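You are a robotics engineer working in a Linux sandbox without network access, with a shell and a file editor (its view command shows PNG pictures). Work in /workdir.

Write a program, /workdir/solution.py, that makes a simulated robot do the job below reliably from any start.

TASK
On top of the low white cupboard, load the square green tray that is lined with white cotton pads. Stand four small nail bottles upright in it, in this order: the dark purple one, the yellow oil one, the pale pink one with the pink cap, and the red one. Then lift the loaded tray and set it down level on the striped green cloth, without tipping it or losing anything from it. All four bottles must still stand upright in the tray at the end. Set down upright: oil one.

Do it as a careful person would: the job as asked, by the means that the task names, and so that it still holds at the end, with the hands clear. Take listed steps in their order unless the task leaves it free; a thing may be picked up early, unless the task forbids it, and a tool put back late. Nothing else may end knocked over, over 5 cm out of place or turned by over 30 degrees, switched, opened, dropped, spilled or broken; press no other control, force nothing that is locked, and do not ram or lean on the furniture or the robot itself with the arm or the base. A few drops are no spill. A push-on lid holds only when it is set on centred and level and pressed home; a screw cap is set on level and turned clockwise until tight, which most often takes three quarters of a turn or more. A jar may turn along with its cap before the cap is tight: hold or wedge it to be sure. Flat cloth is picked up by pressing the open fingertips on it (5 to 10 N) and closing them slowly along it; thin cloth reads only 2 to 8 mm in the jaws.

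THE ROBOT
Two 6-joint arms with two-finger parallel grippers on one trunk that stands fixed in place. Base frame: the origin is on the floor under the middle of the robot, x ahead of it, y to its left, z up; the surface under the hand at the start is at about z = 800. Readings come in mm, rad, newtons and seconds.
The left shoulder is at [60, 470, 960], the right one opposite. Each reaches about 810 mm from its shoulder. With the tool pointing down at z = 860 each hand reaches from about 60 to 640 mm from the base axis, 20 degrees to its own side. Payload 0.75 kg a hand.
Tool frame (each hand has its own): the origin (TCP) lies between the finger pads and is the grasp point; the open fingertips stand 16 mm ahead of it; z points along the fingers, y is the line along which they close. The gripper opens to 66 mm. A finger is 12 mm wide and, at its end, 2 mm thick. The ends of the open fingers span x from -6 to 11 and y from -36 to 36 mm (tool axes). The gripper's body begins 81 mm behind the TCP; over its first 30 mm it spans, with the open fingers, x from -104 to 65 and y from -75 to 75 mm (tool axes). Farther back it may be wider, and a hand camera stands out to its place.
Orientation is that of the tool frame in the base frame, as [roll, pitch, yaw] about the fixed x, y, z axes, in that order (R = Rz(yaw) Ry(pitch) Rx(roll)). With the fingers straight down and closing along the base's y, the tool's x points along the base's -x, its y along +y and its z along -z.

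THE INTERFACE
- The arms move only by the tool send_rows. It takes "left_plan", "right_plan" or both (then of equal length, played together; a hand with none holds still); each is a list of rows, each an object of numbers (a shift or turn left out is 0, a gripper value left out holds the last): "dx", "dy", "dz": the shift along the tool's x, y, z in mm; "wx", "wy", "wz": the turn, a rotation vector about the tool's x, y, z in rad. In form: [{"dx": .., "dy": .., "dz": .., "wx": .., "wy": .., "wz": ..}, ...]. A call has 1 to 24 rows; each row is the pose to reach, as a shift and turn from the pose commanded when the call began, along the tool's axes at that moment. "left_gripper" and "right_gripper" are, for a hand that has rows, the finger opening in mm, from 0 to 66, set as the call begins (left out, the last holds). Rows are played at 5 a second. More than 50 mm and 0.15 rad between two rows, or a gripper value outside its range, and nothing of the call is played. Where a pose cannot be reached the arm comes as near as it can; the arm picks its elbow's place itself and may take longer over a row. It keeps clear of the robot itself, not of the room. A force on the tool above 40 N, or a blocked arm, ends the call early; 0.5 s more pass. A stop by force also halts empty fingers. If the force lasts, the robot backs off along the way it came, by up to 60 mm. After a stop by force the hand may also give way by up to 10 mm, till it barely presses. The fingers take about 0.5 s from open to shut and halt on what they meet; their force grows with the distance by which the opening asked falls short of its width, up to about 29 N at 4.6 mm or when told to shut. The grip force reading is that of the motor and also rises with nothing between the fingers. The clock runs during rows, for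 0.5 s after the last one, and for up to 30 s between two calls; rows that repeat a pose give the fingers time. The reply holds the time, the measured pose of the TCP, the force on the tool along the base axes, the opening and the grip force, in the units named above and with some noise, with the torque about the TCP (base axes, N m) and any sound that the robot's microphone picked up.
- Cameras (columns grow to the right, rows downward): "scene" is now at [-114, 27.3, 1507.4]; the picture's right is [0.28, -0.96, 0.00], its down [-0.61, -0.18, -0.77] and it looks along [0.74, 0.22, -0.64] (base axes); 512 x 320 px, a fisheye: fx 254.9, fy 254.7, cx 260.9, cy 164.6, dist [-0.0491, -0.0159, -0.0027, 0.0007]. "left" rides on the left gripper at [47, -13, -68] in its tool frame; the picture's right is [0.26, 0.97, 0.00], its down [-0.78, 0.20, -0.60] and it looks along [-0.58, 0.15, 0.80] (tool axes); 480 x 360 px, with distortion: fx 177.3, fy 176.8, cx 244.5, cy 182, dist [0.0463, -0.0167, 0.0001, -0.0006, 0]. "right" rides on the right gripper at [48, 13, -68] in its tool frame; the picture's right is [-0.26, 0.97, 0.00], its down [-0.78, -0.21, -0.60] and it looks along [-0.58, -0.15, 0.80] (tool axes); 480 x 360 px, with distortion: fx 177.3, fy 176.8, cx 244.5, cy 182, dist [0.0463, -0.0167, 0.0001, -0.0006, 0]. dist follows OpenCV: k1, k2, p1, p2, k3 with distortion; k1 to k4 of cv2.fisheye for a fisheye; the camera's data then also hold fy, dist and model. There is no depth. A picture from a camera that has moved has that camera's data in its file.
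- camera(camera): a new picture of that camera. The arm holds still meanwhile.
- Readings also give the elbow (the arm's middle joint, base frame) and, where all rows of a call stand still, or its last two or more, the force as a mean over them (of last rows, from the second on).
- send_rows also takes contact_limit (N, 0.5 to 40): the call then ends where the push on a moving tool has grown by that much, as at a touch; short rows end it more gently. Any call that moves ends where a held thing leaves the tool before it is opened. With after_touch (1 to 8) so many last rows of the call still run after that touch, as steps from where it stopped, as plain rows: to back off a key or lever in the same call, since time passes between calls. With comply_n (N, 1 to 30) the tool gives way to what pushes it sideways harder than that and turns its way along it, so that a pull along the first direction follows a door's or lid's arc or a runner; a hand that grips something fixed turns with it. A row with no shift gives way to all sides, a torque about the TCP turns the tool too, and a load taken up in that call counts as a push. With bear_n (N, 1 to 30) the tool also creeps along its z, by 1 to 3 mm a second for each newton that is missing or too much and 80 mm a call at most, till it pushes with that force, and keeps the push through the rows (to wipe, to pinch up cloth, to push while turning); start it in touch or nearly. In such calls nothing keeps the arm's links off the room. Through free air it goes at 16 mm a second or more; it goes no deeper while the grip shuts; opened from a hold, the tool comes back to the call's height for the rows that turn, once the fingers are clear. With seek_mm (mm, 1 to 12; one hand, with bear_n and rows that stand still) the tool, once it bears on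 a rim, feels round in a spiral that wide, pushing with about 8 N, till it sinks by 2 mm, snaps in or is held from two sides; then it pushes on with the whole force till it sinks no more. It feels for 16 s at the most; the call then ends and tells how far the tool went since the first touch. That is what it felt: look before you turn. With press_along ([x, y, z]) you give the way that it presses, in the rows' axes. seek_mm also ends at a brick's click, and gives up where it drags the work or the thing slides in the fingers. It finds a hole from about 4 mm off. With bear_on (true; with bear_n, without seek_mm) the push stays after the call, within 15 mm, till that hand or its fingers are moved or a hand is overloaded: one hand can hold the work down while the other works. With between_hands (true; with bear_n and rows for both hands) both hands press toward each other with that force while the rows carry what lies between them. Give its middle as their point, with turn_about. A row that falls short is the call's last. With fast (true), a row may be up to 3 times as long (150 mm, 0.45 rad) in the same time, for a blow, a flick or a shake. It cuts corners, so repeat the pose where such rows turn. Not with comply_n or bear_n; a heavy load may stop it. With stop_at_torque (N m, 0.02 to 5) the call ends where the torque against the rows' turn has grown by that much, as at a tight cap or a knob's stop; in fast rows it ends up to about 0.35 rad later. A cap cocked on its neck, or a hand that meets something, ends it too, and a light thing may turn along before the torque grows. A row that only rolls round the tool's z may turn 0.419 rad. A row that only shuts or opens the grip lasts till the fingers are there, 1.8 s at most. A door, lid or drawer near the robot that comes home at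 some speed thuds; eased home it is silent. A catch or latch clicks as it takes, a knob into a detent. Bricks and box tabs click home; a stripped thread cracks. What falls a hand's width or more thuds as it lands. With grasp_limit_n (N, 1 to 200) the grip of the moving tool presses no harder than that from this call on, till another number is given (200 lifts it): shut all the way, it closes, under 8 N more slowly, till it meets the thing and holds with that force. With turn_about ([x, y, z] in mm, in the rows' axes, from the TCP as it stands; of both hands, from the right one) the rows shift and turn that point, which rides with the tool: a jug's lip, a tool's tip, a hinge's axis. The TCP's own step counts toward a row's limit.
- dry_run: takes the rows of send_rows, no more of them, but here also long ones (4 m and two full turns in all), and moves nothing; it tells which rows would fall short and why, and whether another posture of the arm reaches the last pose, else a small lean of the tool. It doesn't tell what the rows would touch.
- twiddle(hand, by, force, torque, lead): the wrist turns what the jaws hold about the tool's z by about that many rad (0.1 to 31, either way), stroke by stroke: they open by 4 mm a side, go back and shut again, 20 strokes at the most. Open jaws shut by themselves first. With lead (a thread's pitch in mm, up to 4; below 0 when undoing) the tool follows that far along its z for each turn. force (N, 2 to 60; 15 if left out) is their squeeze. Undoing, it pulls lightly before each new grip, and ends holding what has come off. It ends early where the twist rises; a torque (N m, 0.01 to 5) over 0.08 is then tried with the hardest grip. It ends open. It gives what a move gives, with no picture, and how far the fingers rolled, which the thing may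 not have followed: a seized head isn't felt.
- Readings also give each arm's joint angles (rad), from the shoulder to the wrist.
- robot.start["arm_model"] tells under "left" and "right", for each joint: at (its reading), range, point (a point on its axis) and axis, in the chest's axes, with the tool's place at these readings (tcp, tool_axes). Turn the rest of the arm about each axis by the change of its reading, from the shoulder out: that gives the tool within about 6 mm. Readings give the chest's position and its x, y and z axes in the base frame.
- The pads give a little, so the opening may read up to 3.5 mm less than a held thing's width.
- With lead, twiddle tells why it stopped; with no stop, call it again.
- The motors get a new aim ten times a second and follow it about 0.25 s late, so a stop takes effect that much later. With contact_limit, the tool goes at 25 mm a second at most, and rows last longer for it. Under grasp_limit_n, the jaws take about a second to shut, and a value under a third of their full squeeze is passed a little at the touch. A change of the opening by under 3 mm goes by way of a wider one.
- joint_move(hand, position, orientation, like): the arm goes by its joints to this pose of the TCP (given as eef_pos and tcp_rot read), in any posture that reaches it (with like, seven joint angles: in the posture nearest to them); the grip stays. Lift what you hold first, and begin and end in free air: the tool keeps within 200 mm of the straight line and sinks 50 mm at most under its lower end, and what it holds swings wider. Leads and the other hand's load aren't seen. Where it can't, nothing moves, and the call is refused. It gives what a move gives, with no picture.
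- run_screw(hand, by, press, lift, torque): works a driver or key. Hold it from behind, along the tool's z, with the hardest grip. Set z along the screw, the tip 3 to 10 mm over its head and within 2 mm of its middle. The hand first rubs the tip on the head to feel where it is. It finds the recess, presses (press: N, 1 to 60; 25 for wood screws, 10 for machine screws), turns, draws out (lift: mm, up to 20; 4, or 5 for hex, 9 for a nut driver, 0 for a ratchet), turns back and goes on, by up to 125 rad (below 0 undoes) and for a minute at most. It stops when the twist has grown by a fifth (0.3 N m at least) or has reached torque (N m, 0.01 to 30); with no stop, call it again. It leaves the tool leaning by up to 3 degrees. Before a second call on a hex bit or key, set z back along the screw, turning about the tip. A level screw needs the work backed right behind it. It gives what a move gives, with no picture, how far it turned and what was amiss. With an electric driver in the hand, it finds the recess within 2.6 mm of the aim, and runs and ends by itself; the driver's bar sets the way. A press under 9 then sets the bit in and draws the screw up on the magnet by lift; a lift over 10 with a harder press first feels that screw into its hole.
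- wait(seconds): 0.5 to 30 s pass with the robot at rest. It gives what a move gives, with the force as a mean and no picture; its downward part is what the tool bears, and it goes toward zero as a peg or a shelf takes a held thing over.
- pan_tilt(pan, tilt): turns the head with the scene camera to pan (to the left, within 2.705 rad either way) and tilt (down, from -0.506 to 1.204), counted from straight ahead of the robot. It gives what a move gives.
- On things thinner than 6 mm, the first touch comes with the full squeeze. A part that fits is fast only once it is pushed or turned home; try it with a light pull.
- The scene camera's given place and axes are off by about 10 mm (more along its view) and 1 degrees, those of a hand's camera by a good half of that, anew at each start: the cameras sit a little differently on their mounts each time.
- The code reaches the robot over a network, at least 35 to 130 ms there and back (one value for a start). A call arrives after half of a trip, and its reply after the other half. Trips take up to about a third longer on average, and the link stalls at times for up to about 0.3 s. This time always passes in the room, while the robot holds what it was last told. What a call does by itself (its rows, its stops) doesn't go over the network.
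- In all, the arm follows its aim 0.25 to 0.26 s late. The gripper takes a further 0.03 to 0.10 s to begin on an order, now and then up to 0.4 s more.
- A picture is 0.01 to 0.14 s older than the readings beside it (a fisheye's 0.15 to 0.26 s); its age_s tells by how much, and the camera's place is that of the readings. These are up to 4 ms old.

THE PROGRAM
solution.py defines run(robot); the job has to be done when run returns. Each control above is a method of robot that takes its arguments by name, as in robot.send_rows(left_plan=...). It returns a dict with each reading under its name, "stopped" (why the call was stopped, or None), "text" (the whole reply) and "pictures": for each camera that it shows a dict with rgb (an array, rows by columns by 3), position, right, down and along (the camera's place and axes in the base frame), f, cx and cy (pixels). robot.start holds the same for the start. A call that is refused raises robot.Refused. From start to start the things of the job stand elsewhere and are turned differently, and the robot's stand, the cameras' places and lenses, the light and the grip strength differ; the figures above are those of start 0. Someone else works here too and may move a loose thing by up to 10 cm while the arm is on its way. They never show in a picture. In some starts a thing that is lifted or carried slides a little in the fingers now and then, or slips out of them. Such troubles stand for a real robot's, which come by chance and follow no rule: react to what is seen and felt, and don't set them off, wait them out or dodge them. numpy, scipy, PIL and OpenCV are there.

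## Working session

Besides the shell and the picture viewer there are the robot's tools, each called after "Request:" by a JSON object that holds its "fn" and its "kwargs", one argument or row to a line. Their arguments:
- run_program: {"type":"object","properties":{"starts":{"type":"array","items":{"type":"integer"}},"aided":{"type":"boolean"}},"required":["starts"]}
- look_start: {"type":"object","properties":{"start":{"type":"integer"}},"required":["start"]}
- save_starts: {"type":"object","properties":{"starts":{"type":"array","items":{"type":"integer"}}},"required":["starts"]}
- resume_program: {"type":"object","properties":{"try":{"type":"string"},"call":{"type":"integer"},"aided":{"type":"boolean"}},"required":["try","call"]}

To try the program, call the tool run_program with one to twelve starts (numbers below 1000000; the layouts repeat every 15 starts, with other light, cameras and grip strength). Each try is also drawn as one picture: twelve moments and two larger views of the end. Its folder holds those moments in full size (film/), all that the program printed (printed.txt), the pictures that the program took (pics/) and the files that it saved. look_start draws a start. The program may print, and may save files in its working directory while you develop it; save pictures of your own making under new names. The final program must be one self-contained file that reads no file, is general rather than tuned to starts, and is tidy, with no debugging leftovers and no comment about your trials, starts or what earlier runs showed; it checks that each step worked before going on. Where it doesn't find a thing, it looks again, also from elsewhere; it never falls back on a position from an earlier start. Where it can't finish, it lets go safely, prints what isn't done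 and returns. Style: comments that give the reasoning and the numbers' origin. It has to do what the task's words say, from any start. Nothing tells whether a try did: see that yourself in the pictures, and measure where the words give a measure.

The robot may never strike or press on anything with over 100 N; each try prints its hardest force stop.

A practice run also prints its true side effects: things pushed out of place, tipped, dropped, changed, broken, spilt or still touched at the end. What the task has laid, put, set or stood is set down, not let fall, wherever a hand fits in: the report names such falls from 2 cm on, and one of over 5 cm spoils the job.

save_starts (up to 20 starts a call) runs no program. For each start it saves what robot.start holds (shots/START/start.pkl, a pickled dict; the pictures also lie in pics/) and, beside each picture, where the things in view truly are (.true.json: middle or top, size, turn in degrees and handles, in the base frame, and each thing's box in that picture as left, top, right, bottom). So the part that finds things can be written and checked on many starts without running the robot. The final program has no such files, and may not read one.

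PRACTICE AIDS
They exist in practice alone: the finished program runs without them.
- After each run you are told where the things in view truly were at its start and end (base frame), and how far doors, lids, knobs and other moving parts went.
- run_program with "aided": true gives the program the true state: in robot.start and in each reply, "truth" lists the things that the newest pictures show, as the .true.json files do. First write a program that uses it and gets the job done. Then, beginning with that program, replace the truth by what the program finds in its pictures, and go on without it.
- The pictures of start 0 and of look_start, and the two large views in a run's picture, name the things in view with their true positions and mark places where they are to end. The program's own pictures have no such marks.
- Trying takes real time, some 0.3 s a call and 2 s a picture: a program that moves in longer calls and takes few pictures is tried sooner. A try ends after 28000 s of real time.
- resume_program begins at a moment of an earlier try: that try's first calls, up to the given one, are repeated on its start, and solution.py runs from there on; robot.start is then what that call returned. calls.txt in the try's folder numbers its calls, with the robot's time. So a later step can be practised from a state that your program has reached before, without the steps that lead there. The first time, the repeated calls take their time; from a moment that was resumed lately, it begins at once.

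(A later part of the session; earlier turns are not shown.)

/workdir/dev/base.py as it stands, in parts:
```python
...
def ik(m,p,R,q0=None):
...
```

View /workdir/view/a.png

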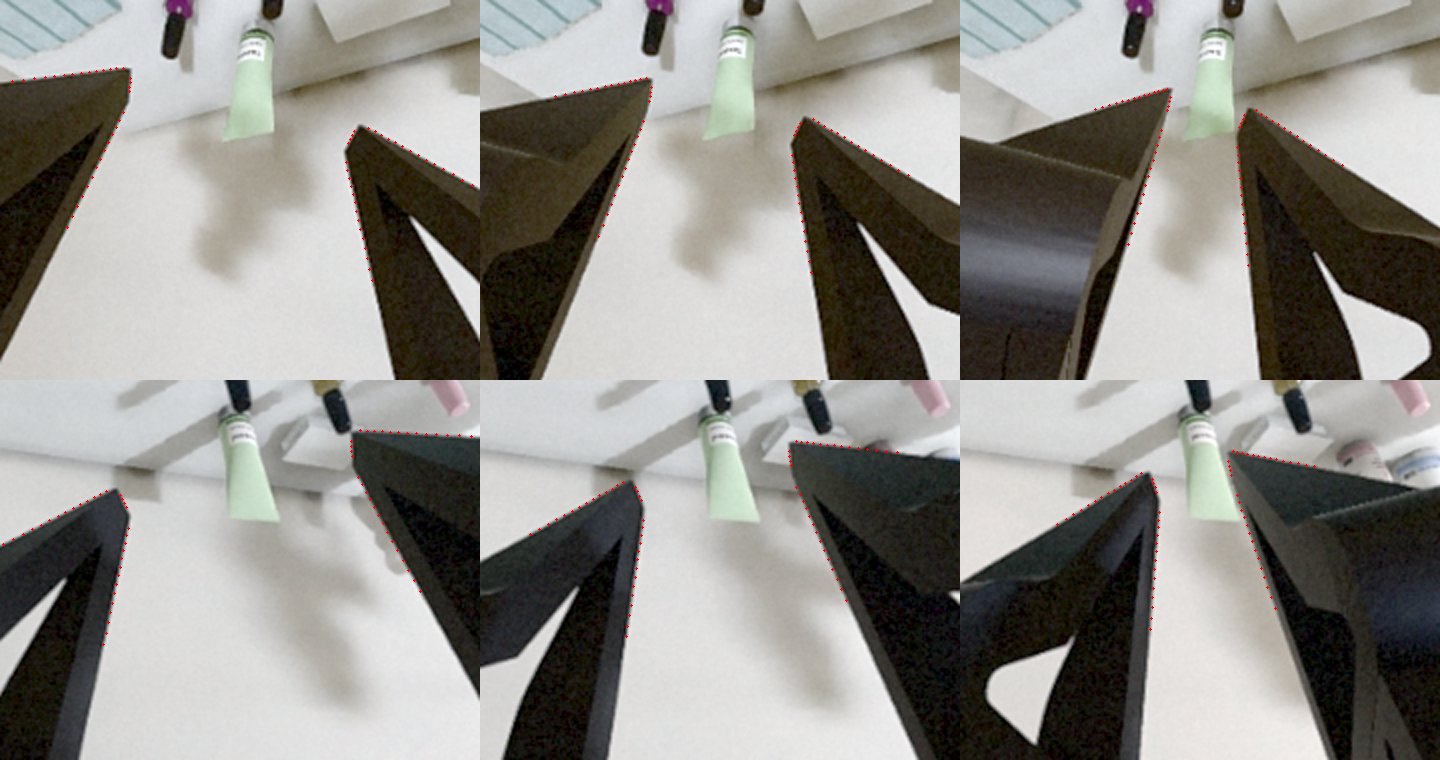

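```bash
cd /workdir/dev
cat > an4.py <<'E'
from base import *;from vis import *
D=pickle.load(open('an1.pkl','rb'))
J6=[0,1,3,4,5,6]
for s in [1,2,3]:
  for h in ['right']:
    O=[o for o in D[s] if o['h']==h];m=O[0]['model'][h];pq=None
    for o in O:
        qc=ik(m,*o['cmd'])
        if pq is not None: print(s,'move',np.degrees(qc-pq)[J6].round(0),'err',np.degrees(o['q']-qc)[J6])
        pq=qc
E
python3 an4.py
```

```text
1 move [ 12.  -6.  13. -23. -12.  47.] err [ 0.02  1.42 -0.04 -0.23  0.1   0.11]
1 move [-10.   3.  -2.  20.  -3. -31.] err [ 0.12 -0.57  0.71 -0.14  0.05  0.21]
1 move [ 15.  -7.  13. -36.  -5.  36.] err [ 0.04  1.68 -0.46  0.09  0.06 -0.06]
1 move [-18.   8.  -8.  46.  -5. -62.] err [ 0.12 -0.5   0.64 -0.12 -0.11  0.09]
1 move [  5.  11. -29. -13.  32.  28.] err [-0.11 -0.3   0.21  0.01  0.02 -0.29]
1 move [-1.  4. -8.  1.  6. 43.] err [ 0.16 -0.26  0.04 -0.09  0.07 -0.43]
1 move [-10. -15.  33.  24. -29. -48.] err [ 0.24  1.52 -0.17 -0.38  0.15  0.48]
1 move [  5.  -4.  -1. -13.   3. -33.] err [-0.21  1.59  0.33  0.17  0.08  0.34]
1 move [  6.   7.  -3. -11.  -6.  18.] err [-0.05 -0.53  0.69 -0.11 -0.02 -0.04]
1 move [ -3.  13. -25.   7.  24.  16.] err [ 0.03 -0.43  0.48 -0.01  0.03 -0.32]
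1 move [  5.  -1. -11.  -9.  16. -18.] err [-0.07  0.05  0.19  0.15  0.24  0.04]
1 move [  1.   8. -11.  -1.   5.  60.] err [-0.11 -0.16 -0.03  0.02  0.24 -0.24]
1 move [  4. -27.  61. -20. -58. -70.] err [ 0.09  1.48  0.02 -0.2   0.09  0.33]
2 move [ -4.  22. -51.   8.  47. -68.] err [ 0.03 -0.64  0.6   0.24 -0.3   0.31]
2 move [  4. -34.  65.  -9. -56.  25.] err [-0.1   0.92 -0.1  -0.12  0.37  0.24]
2 move [-20.   0.   6.  48.   1. -50.] err [ 0.03 -0.61  0.02  0.41 -0.26 -0.33]
2 move [ 12.  20. -45. -35.  36. -19.] err [-0.24 -0.82  0.9   0.28 -0.34  0.21]
2 move [  7. -15.  33. -13. -34.  76.] err [-0.28  0.86  0.38  0.09 -0.23 -0.32]
2 move [  7.   7. -13. -11.  16.  10.] err [-0.04 -0.94  1.27 -0.3  -0.56  0.16]
2 move [-3. -3.  7.  3. -9. -1.] err [ 0.31  1.05  0.37 -0.62 -0.22  0.54]
2 move [ -6.  19. -42.  14.  38. -33.] err [ 0.14 -0.61  0.46 -0.06  0.03  0.26]
2 move [  0. -30.  55.  -2. -48.  13.] err [-0.31  0.75  0.3   0.22 -0.1  -0.32]
2 move [ -5.  25. -44.   9.  39. -17.] err [ 0.04 -0.99  1.32 -0.03 -0.78  0.15]
2 move [  7.   2.  -2. -12.   1. -35.] err [-0.17 -0.44  0.    0.07  0.04  0.06]
2 move [-13.  -8.  25.  27. -25. -22.] err [-0.07  1.5  -0.32  0.21  0.49 -0.28]
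2 move [-4. -6.  8.  7. -3. 24.] err [-0.04  1.3  -0.09  0.24  0.27 -0.5 ]
3 move [ 14.  -2.  11. -36. -17.   6.] err [-0.24  1.1   0.19 -0.07 -0.25  0.01]
3 move [  1.   6. -18.   6.  24.   7.] err [-0.28 -1.02  0.83  0.15 -0.22 -0.57]
3 move [ -3.   7.  -7.   6.   1. -28.] err [ 0.03 -0.79  0.5   0.03 -0.09  0.21]
3 move [-0. -5.  7. -0. -5. 11.] err [ 0.06  1.56 -0.27  0.2   0.33 -0.58]
3 move [ -2. -13.  18.   5. -13.  -6.] err [ 0.29  1.24 -0.22 -0.27  0.25  0.52]
3 move [ -5.  22. -36.  10.  32.  -9.] err [-0.12 -0.72  0.72  0.24 -0.33 -0.08]
3 move [ 5.  3. -1. -8. -3.  0.] err [-0.45 -0.7   0.56  0.57  0.12 -0.38]
3 move [  8. -19.  40. -35. -40.  24.] err [-0.22  1.23  0.14  0.15  0.05 -0.17]
3 move [-13.  -1.  -4.  50.   5. -34.] err [-0.16  1.03  0.57  0.76  0.02 -0.98]
3 move [ 10.  15. -24. -27.  21.  36.] err [-0.04 -0.35  0.3   0.11 -0.16  0.08]
3 move [-14.  -7.   8.  32.  -3. -54.] err [-0.06  1.8  -0.71  0.19  0.28 -0.06]
3 move [ -1. -10.  11.   1.  -6. -18.] err [-0.19  1.36 -0.11  0.6   0.38 -0.78]
3 move [ 13.  10. -14. -27.   8.  66.] err [-0.15 -0.78  0.71  0.34 -0.31 -0.2 ]
```

```bash
cd /workdir/dev
cat > p1_geom.py <<'E'
import cv2
import numpy as np
from scipy.ndimage import gaussian_filter1d, map_coordinates
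from scipy.optimize import least_squares
from scipy.spatial.transform import Rotation

UP = np.array([0.0, 0.0, 1.0])


def unit(v):
    v = np.asarray(v, float)
    return v / (np.linalg.norm(v, axis=-1, keepdims=True) + 1e-12)


def turn(w):
    """Rotation matrix of a rotation vector."""
    return cv2.Rodrigues(np.asarray(w, float).reshape(3))[0]


def turn_of(R):
    return Rotation.from_matrix(R).as_rotvec()


def yawed(a):
    return turn(a * UP)


def wrap(a, period=2 * np.pi):
    return (a + period / 2) % period - period / 2


def heading(a):
    return np.array([np.cos(a), np.sin(a), 0.0])


def bearing(v):
    return float(np.arctan2(v[1], v[0]))


def pointing(azimuth, lean):
    """Tool axes: fingers down, their tips swung by lean towards azimuth, closing level."""
    return yawed(azimuth) @ turn([0, -lean, 0]) @ np.diag([-1.0, 1.0, -1.0])
E
cat > p2_arm.py <<'E'
from p1_geom import *
#--
JOINTS = [0, 1, 3, 4, 5, 6]     # the third of the seven readings is no joint


class Halt(Exception):
    """The job can't go on."""


class Chain:
    """An arm's kinematics from robot.start['arm_model']."""

    def __init__(self, model, chest, axes):
        self.at = np.array(model['at'])[JOINTS]
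        self.range = np.array(model['range'])[JOINTS]
        self.axes = unit(np.array(model['axis'])[JOINTS] @ axes)
        self.points = np.array(model['point'])[JOINTS] @ axes + chest
        self.tcp = np.array(model['tcp']) @ axes + chest
        self.tool = Rotation.from_matrix((np.array(model['tool_axes']) @ axes).T).as_matrix()
        self.shoulder = self.points[1]
        self.hand_length = np.linalg.norm(self.tcp - self.points[4])
        self.full_reach = np.linalg.norm(self.points[2] - self.points[1]) + np.linalg.norm(self.points[4] - self.points[2])

    def frames(self, q):
        """The TCP's place and axes, and each joint's axis and point."""
        R, t = np.eye(3), np.zeros(3)
        axes, points = np.empty((6, 3)), np.empty((6, 3))
        for j in range(6):
            axes[j], points[j] = R @ self.axes[j], R @ self.points[j] + t
            R = R @ turn(self.axes[j] * (q[j] - self.at[j]))
            t = points[j] - R @ self.points[j]
        return R @ self.tcp + t, R @ self.tool, axes, points

    def pose(self, q):
        return self.frames(q)[:2]

    def jacobian(self, q):
        p, _, axes, points = self.frames(q)
        return np.vstack([np.cross(axes, p - points).T, axes.T])

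    def solve(self, p, R, q):
        """Joint angles near q for this pose, or None."""
        q = np.array(q, float)
        for _ in range(60):
            now, axes_now, axes, points = self.frames(q)
            miss = np.r_[p - now, 200 * turn_of(R @ axes_now.T)]
            if miss @ miss < 1e-4:
                return q
            J = np.vstack([np.cross(axes, now - points).T, 200 * axes.T])
            step = J.T @ np.linalg.solve(J @ J.T + 9 * np.eye(6), miss)
            q = np.clip(q + step * min(1.0, 0.3 / (np.abs(step).max() + 1e-12)), *self.range.T)
        return None

    def slack(self, p, R):
        """How far (mm) the wrist is from the stretched arm's."""
        return self.full_reach - np.linalg.norm(p - self.hand_length * R[:, 2] - self.shoulder)


class Arm:
    def __init__(self, robot, side):
        start = robot.start
        self.robot, self.side = robot, side
        self.chain = Chain(start['arm_model'][side], np.array(start['chest position']), np.array(start['chest axes']))
        self.q = self.chain.at.copy()
        self.offset = np.zeros(6)
        self.take(start)
        self.aim = self.q.copy()
        self.lag = np.radians([[-0.15, -1.2, -0.65, -0.2, -0.2, -0.25], [0.15, 0.7, 0.15, 0.2, 0.2, 0.25]])
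        self.grip = self.width

    def take(self, reply):
        s = self.side
        self.read_p = np.array(reply[s + '_eef_pos'], float)
        self.read_R = Rotation.from_euler('xyz', reply[s + '_tcp_rot']).as_matrix()
        joints = np.array(reply[s + '_joint angles'])[JOINTS]
        q = self.chain.solve(self.read_p, self.read_R, joints)
        self.q = joints if q is None else q
        self.width = reply[s + '_grip_width']
        self.force = np.array(reply[s + '_force'])
        self.moment = np.array(reply[s + '_moment'])
        self.reply = reply

    def pose(self):
        return self.chain.pose(self.q + self.offset)

    def play(self, aims, grip=None, **options):
        p0, R0 = self.chain.pose(self.aim)
        rows = []
        for q in aims:
            p, R = self.chain.pose(q)
            rows.append(dict(zip(('dx', 'dy', 'dz', 'wx', 'wy', 'wz'), map(float, np.r_[R0.T @ (p - p0), turn_of(R0.T @ R)]))))
        if grip is not None:
            self.grip = options[self.side + '_gripper'] = float(grip)
        reply = self.robot.send_rows(**{self.side + '_plan': rows}, **options)
        self.take(reply)
        self.aim = self.q.copy() if reply['stopped'] else np.array(aims[-1])
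        return reply

    def path(self, p, R, step):
        p0, R0 = self.pose()
        w = turn_of(R @ R0.T)
        n = int(np.ceil(max(np.linalg.norm(p - p0) / step, np.linalg.norm(w) / min(0.1, step / 150), 1)))
        q, out = self.q + self.offset, []
        for k in range(1, n + 1):
            q = self.chain.solve(p0 + (p - p0) * k / n, turn(w * k / n) @ R0, q)
            if q is None:
                raise Halt('the %s arm cannot reach %s' % (self.side, np.round(p)))
            out.append(q - self.offset)
        return out

    def follow(self, path, grip=None, learn=True, **options):
        rest = self.lag.mean(0)
        aims, before = [], self.q
        way = np.zeros(6)
        for q in path:
            moved = q - before
            way = np.where(np.abs(moved) > np.radians(0.03), np.sign(moved), way)
            lead = np.where(way > 0, self.lag[1], np.where(way < 0, self.lag[0], rest))
            if not aims:
                aims.append(before + lead)
            aims.append(q + lead)
            before = q
        aims += [aims[-1]] * 2 + [path[-1] + rest]
        while aims:
            part, aims = aims[:24], aims[24:]
            reply = self.play(part, grip, **options)
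            grip = None
            if reply['stopped']:
                return reply
        if learn:
            short = path[-1] - self.q
            for j in np.flatnonzero(way):
                self.lag[int(way[j] > 0), j] += 0.6 * np.clip(short[j], -0.008, 0.008)
        return reply

    def move(self, p, R=None, step=30.0, within=None, grip=None, **options):
        p = np.asarray(p, float)
        R = self.pose()[1] if R is None else R
        reply = self.follow(self.path(p, R, step), grip, **options)
        for _ in range(3):
            if reply['stopped'] or within is None or np.linalg.norm(self.pose()[0] - p) < within:
                break
            reply = self.follow(self.path(p, R, step), **options)
        return reply

    def hold(self, rows=2, grip=None, **options):
        return self.play([self.aim] * rows, grip, **options)
E
cat > spy.py <<'E'
import pickle,numpy as np
np.set_printoptions(precision=2,suppress=True,linewidth=200)
class Spy:
    """logs every call and reply"""
    def __init__(s,robot,hide=False):
        s._r=robot;s.log=[];s.Refused=robot.Refused;s.start=robot.start
        s.T={};s._t(robot.start)
    def _t(s,r):
        t=r.get('truth')
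        if t:
            for x in (t['things'] if isinstance(t,dict) else t): s.T[x['name']]=x
    def __getattr__(s,n):
        f=getattr(s._r,n)
        def g(**k):
            r=f(**k);s._t(r);s.log.append((n,k,r));return r
        return g
    def save(s,name='log.pkl'): pickle.dump((s.start,s.log),open(name,'wb'))
E
cat > ../solution.py <<'E'
import sys; sys.path.insert(0,'/workdir/dev')
from p2_arm import *
from spy import Spy
def run(robot):
    robot=Spy(robot);rng=np.random.default_rng(1)
    L=Arm(robot,'left');L.move([330,330,1130],pointing(-.5,0))
    a=Arm(robot,'right');D=[]
    def mv(p,R=None,**k):
        R=a.pose()[1] if R is None else R
        q0=a.q.copy();a.move(p,R,**k);pp,RR=a.pose()
        tau=a.chain.jacobian(a.q).T@np.r_[a.force/1000,a.moment]
        print(np.round(p),'err',pp-p,np.degrees(turn_of(RR@R.T)),'F',a.force,'tau',tau,'lag',np.degrees(a.lag[:,1:3]).ravel())
        D.append((a.q,a.aim,tau,a.chain.pose(np.array(a.reply['right_joint angles'])[JOINTS])[0]-a.read_p))
    for c,lean in [((430,-150,950),.1),((520,-60,940),.45),((380,-250,900),0)]:
        c=np.array(c,float);mv(c,pointing(.7,lean))
        for d in [(0,0,-20),(0,0,-3),(0,0,-3),(0,0,20),(0,0,3),(15,0,0),(0,-15,0),(-3,0,0),(0,3,0),(0,0,-3)]:
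            c=c+d;mv(c,pointing(.7,lean),step=8)
        r=robot.camera(camera='right');pic=r['pictures']['right'];print('cam',a.read_R.T@(pic['position']-a.read_p),a.read_R.T@pic['along']*100,D[-1][3])
        robot.wait(seconds=5);mv0=a.pose()[0];a.hold();print('creep',a.pose()[0]-mv0)
    pickle=__import__('pickle');pickle.dump(D,open('D.pkl','wb'))
    robot.save()
E
```

```text
(no output)
```

Request:
{"fn": "run_program", "kwargs": {
  "starts": [0]
}}

```text
start 0: the program ran to its end; ended at 83 s after 43 calls; force stops 0; side effects: none; picture: runs/005_start0/film.png
truly, at the start (base frame, mm): plum polish bottle middle [545.0, -90.0, 823.0], turned -90.0 degrees; pad tray top [392.0, -63.0, 804.0], turned -7.0 degrees; cuticle oil bottle middle [545.0, 10.0, 823.0], turned -90.0 degrees; pink gel bottle middle [500.0, 100.0, 823.0], turned -90.0 degrees; red polish bottle middle [390.0, 110.0, 823.0], turned -90.0 degrees; cotton pad tray middle [392.0, -63.0, 806.0], turned -7.0 degrees; small terry cloth middle [427.0, -252.0, 803.0], its own corners [[328.0, -148.0, 803.0], [322.0, -346.0, 803.0], [521.0, -352.0, 803.0], [527.0, -155.0, 803.0]], 100% lying open; red polish brush middle [390.0, 110.0, 841.0], turned -90.0 degrees; spray bottle trigger middle [363.0, 310.0, 1025.0], turned to -0.0 degrees (shut 0.0, open 20.0); cotton pad middle [362.0, -85.0, 802.0], its own corners [[330.0, -105.0, 802.0], [379.0, -114.0, 802.0], [395.0, -65.0, 802.0], [345.0, -57.0, 802.0]], 100% lying open; cotton pad middle [422.0, -93.0, 802.0], its own corners [[390.0, -115.0, 802.0], [440.0, -120.0, 802.0], [453.0, -71.0, 802.0], [403.0, -66.0, 802.0]], 100% lying open; cotton pad middle [370.0, -25.0, 802.0], its own corners [[339.0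, -49.0, 802.0], [390.0, -52.0, 802.0], [400.0, -2.0, 802.0], [350.0, 1.0, 802.0]], 100% lying open; pink gel brush middle [500.0, 100.0, 841.0], turned -90.0 degrees; spray bottle middle [400.0, 310.0, 935.0], turned 0.0 degrees; cotton pad middle [429.0, -33.0, 802.0], its own corners [[400.0, -58.0, 802.0], [450.0, -59.0, 802.0], [458.0, -8.0, 802.0], [408.0, -8.0, 802.0]], 100% lying open; plum polish brush middle [545.0, -90.0, 841.0], turned -90.0 degrees
truly, at the end (base frame, mm): plum polish bottle middle [545.0, -90.0, 823.0], turned -90.0 degrees; pad tray top [392.0, -63.0, 804.0], turned -7.0 degrees; cuticle oil bottle middle [545.0, 10.0, 823.0], turned -90.0 degrees; pink gel bottle middle [500.0, 100.0, 823.0], turned -90.0 degrees; red polish bottle middle [390.0, 110.0, 823.0], turned -90.0 degrees; cotton pad tray middle [392.0, -63.0, 806.0], turned -7.0 degrees; small terry cloth middle [427.0, -252.0, 803.0], its own corners [[328.0, -148.0, 803.0], [322.0, -346.0, 803.0], [521.0, -352.0, 803.0], [527.0, -155.0, 803.0]], 100% lying open; spray bottle trigger middle [363.0, 310.0, 1025.0], turned to -0.0 degrees (shut 0.0, open 20.0); cotton pad middle [422.0, -93.0, 802.0], its own corners [[390.0, -115.0, 802.0], [440.0, -120.0, 802.0], [453.0, -71.0, 802.0], [403.0, -66.0, 802.0]], 100% lying open; cotton pad middle [362.0, -85.0, 802.0], its own corners [[330.0, -105.0, 802.0], [379.0, -114.0, 802.0], [395.0, -65.0, 802.0], [345.0, -57.0, 802.0]], 100% lying open; plum polish brush middle [545.0, -90.0, 841.0], turned -90.0 degrees; spray bottle middle [400.0, 310.0, 935.0], turned 0.0 degrees; cotton pad middle [429.0, -33.0, 802.0], its own corners [[400.0, -58.0, 802.0], [450.0, -59.0, 802.0], [458.0, -8.0, 802.0], [408.0, -8.0, 802.0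]], 100% lying open; cotton pad middle [370.0, -25.0, 802.0], its own corners [[339.0, -49.0, 802.0], [390.0, -52.0, 802.0], [400.0, -2.0, 802.0], [350.0, 1.0, 802.0]], 100% lying open; hand cream tube middle [620.0, -50.0, 865.0], turned 90.0 degrees; cuticle oil brush middle [545.0, 10.0, 841.0], turned -90.0 degrees
truly, parts that move: spray bottle trigger turns from 0 (shut) to 20 (open) degrees: -0 at the start, -0 to -0 on the way, -0 at the end
.6] tau [ 0.54 -1.37 -2.2   0.05 -1.22 -0.01] lag [-1.8  -0.42  0.38  0.7 ]
[535. -75. 937.] err [-1.9  0.1 -5. ] [-0.36  0.3  -0.18] F [-8.3 -7.2 -4.6] tau [-0.1   2.86  3.94 -0.1   2.09 -0.06] lag [-1.9  -0.42  0.38  0.42]
[532. -75. 937.] err [-0.4  0.1 -1.4] [ 0.11  0.16 -0.11] F [-3.8 -2.6 -5.4] tau [0.29 3.06 2.73 0.13 0.92 0.01] lag [-1.92 -0.42  0.38  0.31]
[532. -72. 937.] err [-0.6  0.2  3.5] [ 0.09 -0.07 -0.01] F [-4.4 -3.4 -0.3] tau [ 0.18  0.66  1.69 -0.01  1.39 -0.05] lag [-1.92 -0.34  0.55  0.31]
[532. -72. 934.] err [-0.9 -0.5  0.5] [ 0.01 -0.06  0.08] F [-6.7 -6.8 -2.1] tau [-0.56  1.64  3.03 -0.23  1.99 -0.02] lag [-1.92 -0.34  0.74  0.03]
cam [ 47.57  12.68 -66.05] [-57.68 -15.32  80.24] [-0.4   0.66  0.08]
creep [0.5 1.2 0.7]
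[ 380. -250.  900.] err [3.7 1.9 6. ] [ 0.96 -0.99  0.09] F [ 4.   2.9 -0.2] tau [ 0.06 -0.5  -1.91  0.   -1.3  -0.01] lag [-1.64 -0.34  0.74  0.26]
[ 380. -250.  880.] err [1.  1.1 0.4] [ 0.08 -0.23  0.09] F [ 7.6  6.1 -1. ] tau [ 0.27 -0.23 -3.04  0.11 -1.78  0.01] lag [-1.64 -0.34  0.7   0.37]
[ 380. -250.  877.] err [-0.3  0.9  1. ] [0.07 0.06 0.09] F [ 0.6  0.9 -2.6] tau [ 0.13  0.91  0.29  0.1  -0.22  0.03] lag [-1.64 -0.34  0.73  0.46]
[ 380. -250.  874.] err [-0.3  0.3  1.6] [ 0.07  0.06 -0.02] F [ 1.1  0.8 -2.6] tau [-0.02  0.72 -0.    0.01 -0.45  0.03] lag [-1.64 -0.34  0.83  0.52]
[ 380. -250.  894.] err [-0.2 -0.3  1.2] [ 0.24 -0.32 -0.02] F [5.1 2.1 0. ] tau [-0.41  0.01 -1.5  -0.21 -0.72 -0.04] lag [-1.41 -0.53  0.83  0.52]
[ 380. -250.  897.] err [-0.8 -0.2 -1. ] [-0.03 -0.02 -0.02] F [ 4.2  3.5 -0.7] tau [ 0.18  0.12 -1.49  0.12 -0.89  0.01] lag [-1.41 -0.69  0.86  0.52]
[ 395. -250.  897.] err [-0.7  0.2 -0.1] [-0.    0.15 -0.02] F [ 0.4 -0.2 -0.4] tau [-0.14  0.39  0.28 -0.1   0.2  -0.01] lag [-1.41 -0.71  0.86  0.52]
[ 395. -265.  897.] err [-0.9  0.9 -0.1] [ 0.19 -0.37 -0.14] F [-2.  -0.9 -2.4] tau [ 0.16  0.88  1.18 -0.02  0.24 -0.05] lag [-1.24 -0.71  0.86  0.26]
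[ 392. -265.  897.] err [ 0.8 -0.6  0.2] [ 0.   -0.15  0.21] F [ 1.4  1.7 -1.9] tau [ 0.27  0.61 -0.21  0.1  -0.42  0.01] lag [-1.22 -0.71  0.86  0.26]
[ 392. -262.  897.] err [0.2 0.1 0.2] [ 0.23  0.04 -0.31] F [1.4 1.4 0.2] tau [ 0.16  0.16 -0.35  0.01 -0.03  0.01] lag [-1.22 -0.71  0.87  0.26]
[ 392. -262.  894.] err [ 0.2  0.6 -0.9] [ 0.03  0.1  -0.02] F [-1.1 -0.2 -3.2] tau [ 0.18  1.31  1.19 -0.01  0.2  -0.02] lag [-1.22 -0.71  0.75  0.32]
cam [ 47.21  12.73 -66.23] [-57.64 -15.25  80.29] [-0.15  0.09  0.19]
creep [0.4 0.  0.6]
```

```bash
cd /workdir; cat $(ls -d runs/*_start0 | tail -1)/printed.txt
```

```text
[ 430. -150.  950.] err [-0.1  0.5 -1.3] [-0.    0.15 -0.07] F [-7.8 -7.3 -5.6] tau [-0.2   2.51  4.18 -0.1   1.88 -0.  ] lag [-1.2  -0.62  0.59  0.15]
[ 430. -150.  930.] err [ 0.4 -0.1  1.2] [ 0.16 -0.24 -0.08] F [ 0.2 -0.5  0.7] tau [-0.24 -0.19 -0.02 -0.13  0.17 -0.01] lag [-1.2  -0.62  0.71  0.08]
[ 430. -150.  927.] err [0.  0.4 0.6] [ 0.13  0.26 -0.23] F [-5.2 -3.8 -2.1] tau [0.22 1.12 2.32 0.18 1.2  0.05] lag [-1.2  -0.62  0.66  0.25]
[ 430. -150.  924.] err [-0.   0.1  0.4] [-0.    0.15  0.1 ] F [-1.5 -0.6 -2. ] tau [ 0.27  1.01  1.02  0.12  0.32 -0.01] lag [-1.2  -0.62  0.62  0.36]
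[ 430. -150.  944.] err [ 1.1  0.4 -3. ] [-0.15  0.32 -0.07] F [12.9 12.1  2.7] tau [ 0.39 -1.31 -5.2   0.03 -3.21 -0.04] lag [-1.48 -0.4   0.62  0.36]
[ 430. -150.  947.] err [-0.4 -1.1 -3. ] [-0.05  0.11 -0.13] F [14.2 13.   1.2] tau [ 0.3  -0.52 -5.12  0.02 -3.47 -0.03] lag [-1.48 -0.4   0.62  0.36]
[ 445. -150.  947.] err [-1.2 -1.3  0.4] [-0.12  0.2  -0.13] F [ 0.3 -0.6  0.1] tau [-0.32  0.32  0.38 -0.04  0.4  -0.  ] lag [-1.48 -0.55  0.75  0.36]
[ 445. -165.  947.] err [ 0.7 -0.4 -1. ] [ 0.16  0.13 -0.12] F [ 2.6  2.9 -1.8] tau [ 0.29  0.59 -0.68  0.04 -0.97  0.03] lag [-1.54 -0.55  0.75  0.35]
[ 442. -165.  947.] err [ 1.8  0.2 -1.2] [ 0.03  0.1  -0.01] F [ 3.2  1.8 -1.9] tau [-0.28  0.6  -0.64 -0.07 -0.96 -0.01] lag [-1.78 -0.55  0.75  0.59]
[ 442. -162.  947.] err [-0.1  1.5  0.8] [-0.05 -0.26  0.07] F [5.6 4.7 2.3] tau [ 0.08 -0.81 -2.23  0.09 -1.09 -0.01] lag [-1.78 -0.45  0.75  0.59]
[ 442. -162.  944.] err [-0.2  0.5 -1.4] [-0.08  0.23 -0.01] F [-4.3 -3.5 -3.8] tau [-0.05  1.65  2.34 -0.07  0.86  0.03] lag [-1.78 -0.45  0.6   0.68]
cam [ 47.16  12.84 -66.61] [-57.8  -15.25  80.17] [-0.19  0.29  0.29]
creep [0.2 0.1 1.2]
[520. -60. 940.] err [-0.5 -0.2 -2.3] [-0.28  0.29 -0.1 ] F [-6.1 -4.9 -3.2] tau [0.25 1.89 2.69 0.16 1.42 0.04] lag [-1.78 -0.38  0.45  0.68]
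[520. -60. 920.] err [-1.4  0.2 -3.5] [-0.31  0.49  0.3 ] F [-11.6  -9.6  -4.9] tau [ 0.34  3.29  5.06  0.05  2.76 -0.02] lag [-1.78 -0.38  0.25  0.72]
[520. -60. 917.] err [ 0.8  0.3 -1.4] [ 0.14 -0.03  0.13] F [13.8 14.8  3.2] tau [ 1.13 -2.48 -5.65  0.14 -3.51 -0.04] lag [-1.89 -0.38  0.25  0.73]
[520. -60. 914.] err [ 0.3 -0.4 -0.3] [-0.06 -0.05  0.17] F [ 3.8  3.6 -0.1] tau [ 0.11  0.04 -1.01 -0.01 -0.72 -0.03] lag [-1.89 -0.38  0.25  0.7 ]
[520. -60. 934.] err [-0.4 -1.9 -4. ] [-0.4   0.34 -0.06] F [17.  15.7  2.8] tau [ 0.3  -2.08 -6.01  0.11 -4.09  0.01] lag [-1.97 -0.61  0.25  0.7 ]
[520. -60. 937.] err [-1.  -1.   1.9] [-0.13  0.12 -0.09] F [-1.3 -1.6 -2.9] tau [-0.23  1.68  1.41 -0.07  0.47  0.02] lag [-1.8  -0.67  0.25  0.7 ]
[535. -60. 937.] err [0.1 0.4 4.5] [ 0.16 -0.16 -0.07] F [5.3 5.8 2.6] tau [ 0.54 -1.37 -2.2   0.05 -1.22 -0.01] lag [-1.8  -0.42  0.38  0.7 ]
[535. -75. 937.] err [-1.9  0.1 -5. ] [-0.36  0.3  -0.18] F [-8.3 -7.2 -4.6] tau [-0.1   2.86  3.94 -0.1   2.09 -0.06] lag [-1.9  -0.42  0.38  0.42]
[532. -75. 937.] err [-0.4  0.1 -1.4] [ 0.11  0.16 -0.11] F [-3.8 -2.6 -5.4] tau [0.29 3.06 2.73 0.13 0.92 0.01] lag [-1.92 -0.42  0.38  0.31]
[532. -72. 937.] err [-0.6  0.2  3.5] [ 0.09 -0.07 -0.01] F [-4.4 -3.4 -0.3] tau [ 0.18  0.66  1.69 -0.01  1.39 -0.05] lag [-1.92 -0.34  0.55  0.31]
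[532. -72. 934.] err [-0.9 -0.5  0.5] [ 0.01 -0.06  0.08] F [-6.7 -6.8 -2.1] tau [-0.56  1.64  3.03 -0.23  1.99 -0.02] lag [-1.92 -0.34  0.74  0.03]
cam [ 47.57  12.68 -66.05] [-57.68 -15.32  80.24] [-0.4   0.66  0.08]
creep [0.5 1.2 0.7]
[ 380. -250.  900.] err [3.7 1.9 6. ] [ 0.96 -0.99  0.09] F [ 4.   2.9 -0.2] tau [ 0.06 -0.5  -1.91  0.   -1.3  -0.01] lag [-1.64 -0.34  0.74  0.26]
[ 380. -250.  880.] err [1.  1.1 0.4] [ 0.08 -0.23  0.09] F [ 7.6  6.1 -1. ] tau [ 0.27 -0.23 -3.04  0.11 -1.78  0.01] lag [-1.64 -0.34  0.7   0.37]
[ 380. -250.  877.] err [-0.3  0.9  1. ] [0.07 0.06 0.09] F [ 0.6  0.9 -2.6] tau [ 0.13  0.91  0.29  0.1  -0.22  0.03] lag [-1.64 -0.34  0.73  0.46]
[ 380. -250.  874.] err [-0.3  0.3  1.6] [ 0.07  0.06 -0.02] F [ 1.1  0.8 -2.6] tau [-0.02  0.72 -0.    0.01 -0.45  0.03] lag [-1.64 -0.34  0.83  0.52]
[ 380. -250.  894.] err [-0.2 -0.3  1.2] [ 0.24 -0.32 -0.02] F [5.1 2.1 0. ] tau [-0.41  0.01 -1.5  -0.21 -0.72 -0.04] lag [-1.41 -0.53  0.83  0.52]
[ 380. -250.  897.] err [-0.8 -0.2 -1. ] [-0.03 -0.02 -0.02] F [ 4.2  3.5 -0.7] tau [ 0.18  0.12 -1.49  0.12 -0.89  0.01] lag [-1.41 -0.69  0.86  0.52]
[ 395. -250.  897.] err [-0.7  0.2 -0.1] [-0.    0.15 -0.02] F [ 0.4 -0.2 -0.4] tau [-0.14  0.39  0.28 -0.1   0.2  -0.01] lag [-1.41 -0.71  0.86  0.52]
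[ 395. -265.  897.] err [-0.9  0.9 -0.1] [ 0.19 -0.37 -0.14] F [-2.  -0.9 -2.4] tau [ 0.16  0.88  1.18 -0.02  0.24 -0.05] lag [-1.24 -0.71  0.86  0.26]
[ 392. -265.  897.] err [ 0.8 -0.6  0.2] [ 0.   -0.15  0.21] F [ 1.4  1.7 -1.9] tau [ 0.27  0.61 -0.21  0.1  -0.42  0.01] lag [-1.22 -0.71  0.86  0.26]
[ 392. -262.  897.] err [0.2 0.1 0.2] [ 0.23  0.04 -0.31] F [1.4 1.4 0.2] tau [ 0.16  0.16 -0.35  0.01 -0.03  0.01] lag [-1.22 -0.71  0.87  0.26]
[ 392. -262.  894.] err [ 0.2  0.6 -0.9] [ 0.03  0.1  -0.02] F [-1.1 -0.2 -3.2] tau [ 0.18  1.31  1.19 -0.01  0.2  -0.02] lag [-1.22 -0.71  0.75  0.32]
cam [ 47.21  12.73 -66.23] [-57.64 -15.25  80.29] [-0.15  0.09  0.19]
creep [0.4 0.  0.6]
```

```bash
cd /workdir/dev; cat > ../solution.py <<'E'
import sys,pickle; sys.path.insert(0,'/workdir/dev')
from p2_arm import *
from spy import Spy
def run(robot):
    robot=Spy(robot)
    L=Arm(robot,'left');L.move([330,330,1130],pointing(-.5,0))
    a=Arm(robot,'right');D=[]
    for c,lean in [((400,-200,960),.1),((520,-60,960),.45)]:
        a.move(c,pointing(.7,lean));q0=a.aim.copy();d=[]
        seq=list(np.arange(0,2.5,.3))+[2.4]*5+list(np.arange(2.1,-2.5,-.3))+[-2.4]*5+list(np.arange(-2.1,1.0,.3))+[0,0,0,-2,-2,-2,-1,-1,-1,2,2,2,1,1,1]
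        for s in seq:
            r=a.play([q0+np.radians(s)*np.array([.5,1,-1,.5,.5,.5])])
            d.append((r['clock'],a.aim,a.q,a.chain.jacobian(a.q).T@np.r_[a.force/1000,a.moment],a.force,a.moment))
        D.append(d)
    pickle.dump(D,open('D.pkl','wb'))
E
cat > plot.py <<'E'
import cv2,numpy as np
def plot(series,w=620,h=300,title=''):
    im=np.full((h,w,3),255,np.uint8);X=np.concatenate([s[0] for s in series]);Y=np.concatenate([s[1] for s in series])
    x0,x1,y0,y1=X.min(),X.max(),Y.min(),Y.max()
    f=lambda x,y:(int(40+(x-x0)/(x1-x0+1e-9)*(w-50)),int(h-20-(y-y0)/(y1-y0+1e-9)*(h-40)))
    for y in np.linspace(y0,y1,5):cv2.line(im,f(x0,y),f(x1,y),(225,)*3);cv2.putText(im,'%.2f'%y,(0,f(0,y)[1]),0,.35,(0,0,0))
    for x in np.linspace(x0,x1,5):cv2.putText(im,'%.1f'%x,(f(x,0)[0]-15,h-4),0,.35,(0,0,0))
    for (x,y),c in zip(series,[(200,0,0),(0,0,220),(0,150,0),(0,0,0),(200,0,200)]*5):
        P=[f(a,b) for a,b in zip(x,y)];cv2.polylines(im,[np.array(P)],False,c,1,cv2.LINE_AA)
        for p in P:cv2.circle(im,p,2,c,-1)
    cv2.putText(im,title,(50,12),0,.45,(0,0,0));return im
E
```

```text
(no output)
```

Request:
{"fn": "run_program", "kwargs": {
  "starts": [0]
}}

```text
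start 0: the program ran to its end; ended at 101 s after 125 calls; force stops 0; side effects: none; picture: runs/006_start0/film.png
truly, at the start (base frame, mm): plum polish bottle middle [545.0, -90.0, 823.0], turned -90.0 degrees; pad tray top [392.0, -63.0, 804.0], turned -7.0 degrees; cuticle oil bottle middle [545.0, 10.0, 823.0], turned -90.0 degrees; pink gel bottle middle [500.0, 100.0, 823.0], turned -90.0 degrees; red polish bottle middle [390.0, 110.0, 823.0], turned -90.0 degrees; cotton pad tray middle [392.0, -63.0, 806.0], turned -7.0 degrees; small terry cloth middle [427.0, -252.0, 803.0], its own corners [[328.0, -148.0, 803.0], [322.0, -346.0, 803.0], [521.0, -352.0, 803.0], [527.0, -155.0, 803.0]], 100% lying open; red polish brush middle [390.0, 110.0, 841.0], turned -90.0 degrees; spray bottle trigger middle [363.0, 310.0, 1025.0], turned to -0.0 degrees (shut 0.0, open 20.0); cotton pad middle [362.0, -85.0, 802.0], its own corners [[330.0, -105.0, 802.0], [379.0, -114.0, 802.0], [395.0, -65.0, 802.0], [345.0, -57.0, 802.0]], 100% lying open; cotton pad middle [422.0, -93.0, 802.0], its own corners [[390.0, -115.0, 802.0], [440.0, -120.0, 802.0], [453.0, -71.0, 802.0], [403.0, -66.0, 802.0]], 100% lying open; cotton pad middle [370.0, -25.0, 802.0], its own corners [[339.0, -49.0, 802.0], [390.0, -52.0, 802.0], [400.0, -2.0, 802.0], [350.0, 1.0, 802.0]], 100% lying open; pink gel brush middle [500.0, 100.0, 841.0], turned -90.0 degrees; spray bottle middle [400.0, 310.0, 935.0], turned 0.0 degrees; cotton pad middle [429.0, -33.0, 802.0], its own corners [[400.0, -58.0, 802.0], [450.0, -59.0, 802.0], [458.0, -8.0, 802.0], [408.0, -8.0, 802.0]], 100% lying open; plum polish brush middle [545.0, -90.0, 841.0], turned -90.0 degrees
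truly, at the end (base frame, mm): plum polish bottle middle [545.0, -90.0, 823.0], turned -90.0 degrees; pad tray top [392.0, -63.0, 804.0], turned -7.0 degrees; cuticle oil bottle middle [545.0, 10.0, 823.0], turned -90.0 degrees; pink gel bottle middle [500.0, 100.0, 823.0], turned -90.0 degrees; red polish bottle middle [390.0, 110.0, 823.0], turned -90.0 degrees; cotton pad tray middle [392.0, -63.0, 806.0], turned -7.0 degrees; small terry cloth middle [427.0, -252.0, 803.0], its own corners [[328.0, -148.0, 803.0], [322.0, -346.0, 803.0], [521.0, -352.0, 803.0], [527.0, -155.0, 803.0]], 100% lying open; plum polish brush middle [545.0, -90.0, 841.0], turned -90.0 degrees; spray bottle trigger middle [363.0, 310.0, 1025.0], turned to -0.0 degrees (shut 0.0, open 20.0); cuticle oil brush middle [545.0, 10.0, 841.0], turned -90.0 degrees; hand cream tube middle [620.0, -50.0, 865.0], turned 90.0 degrees; cotton pad middle [429.0, -33.0, 802.0], its own corners [[400.0, -58.0, 802.0], [450.0, -59.0, 802.0], [458.0, -8.0, 802.0], [408.0, -8.0, 802.0]], 100% lying open; hand cream cap middle [620.0, -50.0, 806.0], turned 90.0 degrees; pink gel brush middle [500.0, 100.0, 841.0], turned -90.0 degrees; cotton pad middle [422.0, -93.0, 802.0], its own corners [[390.0, -115.0, 802.0], [440.0, -120.0, 802.0], [453.0, -71.0, 802.0], [403.0, -66.0, 802.0]], 100% lying open; cotton bud box lid middle [620.0, 70.0, 819.0], turned -90.0 degrees
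truly, parts that move: spray bottle trigger turns from 0 (shut) to 20 (open) degrees: -0 at the start, -0 to -0 on the way, -0 at the end
```

```bash
cd /workdir/dev; python3 - <<'E'
import pickle,glob
from plot import *
D=pickle.load(open(sorted(glob.glob('../runs/*_start0'))[-1]+'/D.pkl','rb'))
rows=[]
for j in [0,1,2,4]:
    r=[]
    for d in D:
        t=np.array([x[0] for x in d]);aim=np.degrees([x[1][j] for x in d]);q=np.degrees([x[2][j] for x in d]);tau=np.array([x[3][j] for x in d])
        r.append(plot([(t,aim-aim[0]),(t,q-aim[0]),(t,tau*.3)],w=800,h=260,title='joint %d aim(blue) q(red) tau*.3(green)'%j))
    rows.append(np.hstack(r))
cv2.imwrite('../view/a.png',np.vstack(rows))
E
```

```text
(no output)
```

View /workdir/view/a.png

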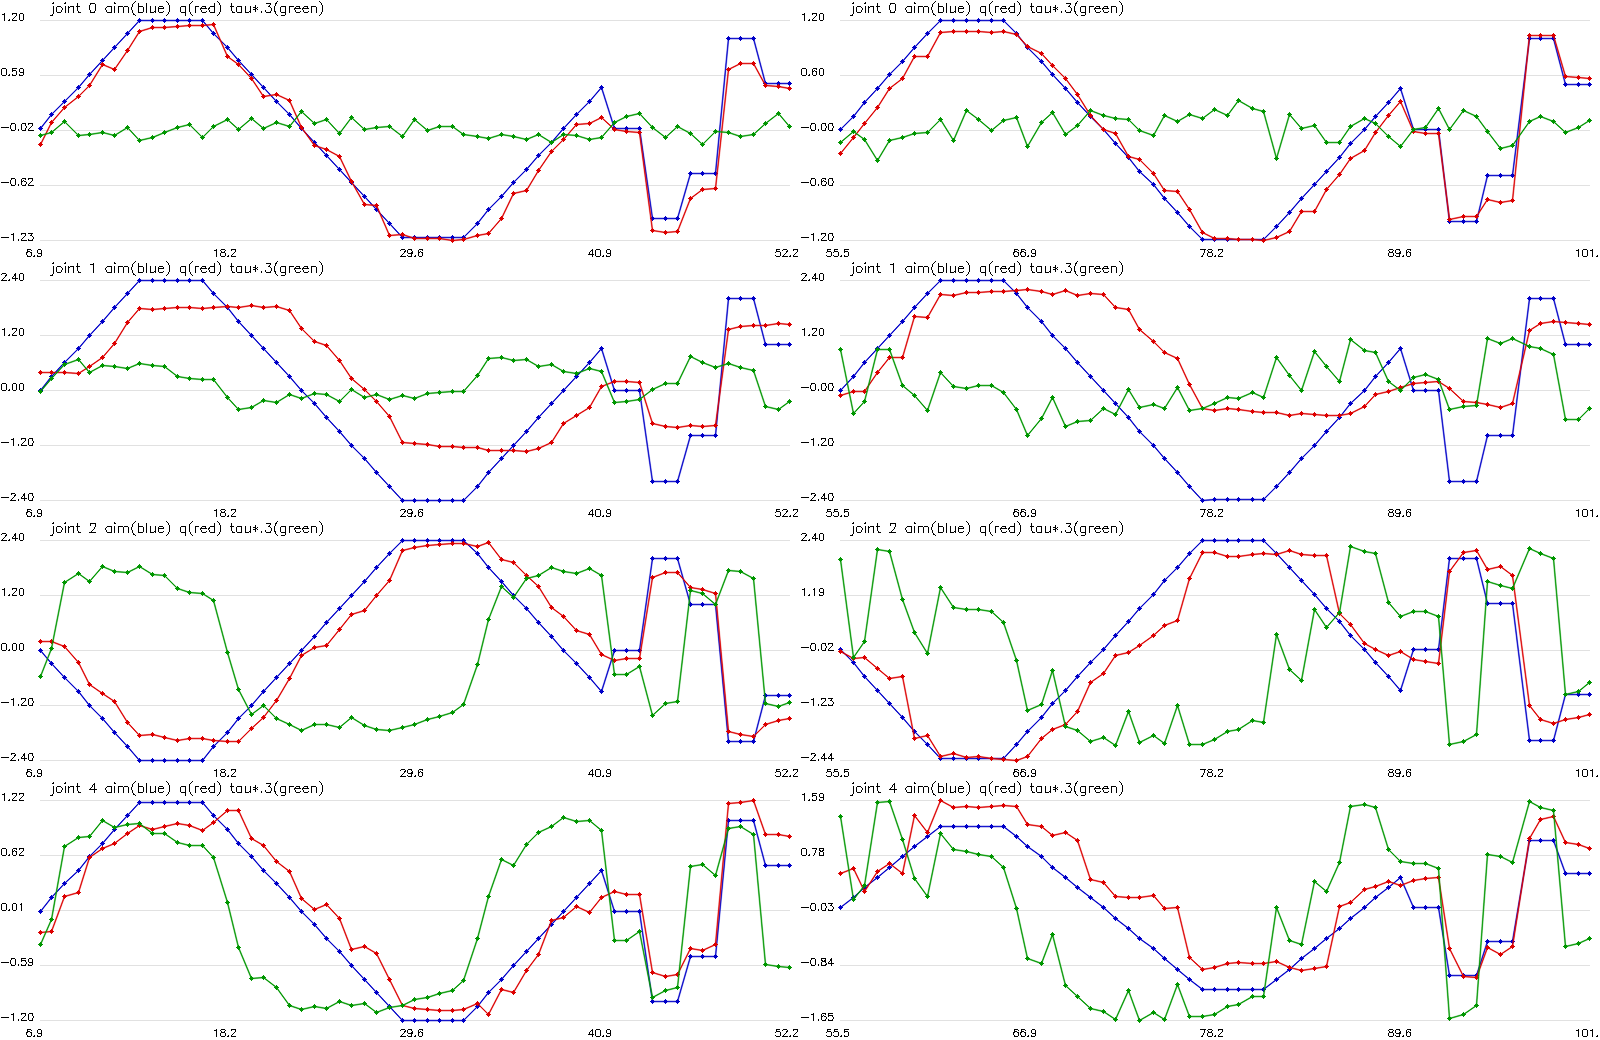

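```bash
cd /workdir/dev
cat > ../solution.py <<'E'
import sys,pickle; sys.path.insert(0,'/workdir/dev')
from p2_arm import *
from spy import Spy
def run(robot):
    robot=Spy(robot)
    L=Arm(robot,'left');a=Arm(robot,'right')
    a.move([400,-210,1030],pointing(0,0),within=1.5)
    L.move([400,20,1130],pointing(-np.pi/2,np.radians(35)),within=1.5)
    for az in [0,.6,np.pi/2,2.3]:
        a.move([400,-210,1030],pointing(az,0),within=1.5,grip=66 if az<1 else 30)
        robot.camera(camera='left')
    robot.save()
E
```

```text
(no output)
```

Request:
{"fn": "run_program", "kwargs": {
  "starts": [2]
}}

```text
start 2: the program ran to its end; ended at 20 s after 11 calls; force stops 0; side effects: none; picture: runs/007_start2/film.png
truly, at the start (base frame, mm): plum polish bottle middle [545.0, -90.0, 823.0], turned -90.0 degrees; pad tray top [411.0, -8.0, 804.0], turned -90.0 degrees; cuticle oil bottle middle [545.0, 10.0, 823.0], turned -90.0 degrees; pink gel bottle middle [500.0, 100.0, 823.0], turned -90.0 degrees; red polish bottle middle [390.0, 110.0, 823.0], turned -90.0 degrees; cotton pad tray middle [411.0, -8.0, 806.0], turned -90.0 degrees; small terry cloth middle [427.0, -252.0, 803.0], its own corners [[328.0, -148.0, 803.0], [322.0, -346.0, 803.0], [521.0, -352.0, 803.0], [527.0, -155.0, 803.0]], 100% lying open; spray bottle trigger middle [363.0, 310.0, 1025.0], turned to -0.0 degrees (shut 0.0, open 20.0); red polish brush middle [390.0, 110.0, 841.0], turned -90.0 degrees; spray bottle middle [400.0, 310.0, 935.0], turned 0.0 degrees; cotton pad middle [386.0, -41.0, 802.0], its own corners [[360.0, -13.0, 802.0], [361.0, -64.0, 802.0], [411.0, -70.0, 802.0], [410.0, -19.0, 802.0]], 100% lying open; pink gel brush middle [500.0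, 100.0, 841.0], turned -90.0 degrees; cotton pad middle [385.0, 18.0, 802.0], its own corners [[361.0, 48.0, 802.0], [359.0, -2.0, 802.0], [409.0, -11.0, 802.0], [410.0, 39.0, 802.0]], 100% lying open; cotton pad middle [446.0, -41.0, 802.0], its own corners [[417.0, -15.0, 802.0], [423.0, -65.0, 802.0], [474.0, -66.0, 802.0], [468.0, -16.0, 802.0]], 100% lying open; plum polish brush middle [545.0, -90.0, 841.0], turned -90.0 degrees; cotton pad middle [445.0, 19.0, 802.0], its own corners [[418.0, 46.0, 802.0], [422.0, -4.0, 802.0], [472.0, -8.0, 802.0], [469.0, 43.0, 802.0]], 100% lying open
truly, at the end (base frame, mm): plum polish bottle middle [545.0, -90.0, 823.0], turned -90.0 degrees; pad tray top [411.0, -8.0, 804.0], turned -90.0 degrees; cuticle oil bottle middle [545.0, 10.0, 823.0], turned -90.0 degrees; pink gel bottle middle [500.0, 100.0, 823.0], turned -90.0 degrees; red polish bottle middle [390.0, 110.0, 823.0], turned -90.0 degrees; cotton pad tray middle [411.0, -8.0, 806.0], turned -90.0 degrees; small terry cloth middle [427.0, -252.0, 803.0], its own corners [[328.0, -148.0, 803.0], [322.0, -346.0, 803.0], [521.0, -352.0, 803.0], [527.0, -155.0, 803.0]], 100% lying open; plum polish brush middle [545.0, -90.0, 841.0], turned -90.0 degrees; cotton pad middle [386.0, -41.0, 802.0], its own corners [[360.0, -13.0, 802.0], [361.0, -64.0, 802.0], [411.0, -70.0, 802.0], [410.0, -19.0, 802.0]], 100% lying open; red polish brush middle [390.0, 110.0, 841.0], turned -90.0 degrees; cotton pad middle [446.0, -41.0, 802.0], its own corners [[417.0, -15.0, 802.0], [423.0, -65.0, 802.0], [474.0, -66.0, 802.0], [468.0, -16.0, 802.0]], 100% lying open; pink gel brush middle [500.0, 100.0, 841.0], turned -90.0 degrees; cuticle oil brush middle [545.0, 10.0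, 841.0], turned -90.0 degrees; spray bottle trigger middle [363.0, 310.0, 1025.0], turned to -0.0 degrees (shut 0.0, open 20.0); hand cream tube middle [620.0, -50.0, 865.0], turned 90.0 degrees; cotton pad middle [385.0, 18.0, 802.0], its own corners [[361.0, 48.0, 802.0], [359.0, -2.0, 802.0], [409.0, -11.0, 802.0], [410.0, 39.0, 802.0]], 100% lying open
truly, parts that move: spray bottle trigger turns from 0 (shut) to 20 (open) degrees: -0 at the start, -0 to -0 on the way, -0 at the end
```

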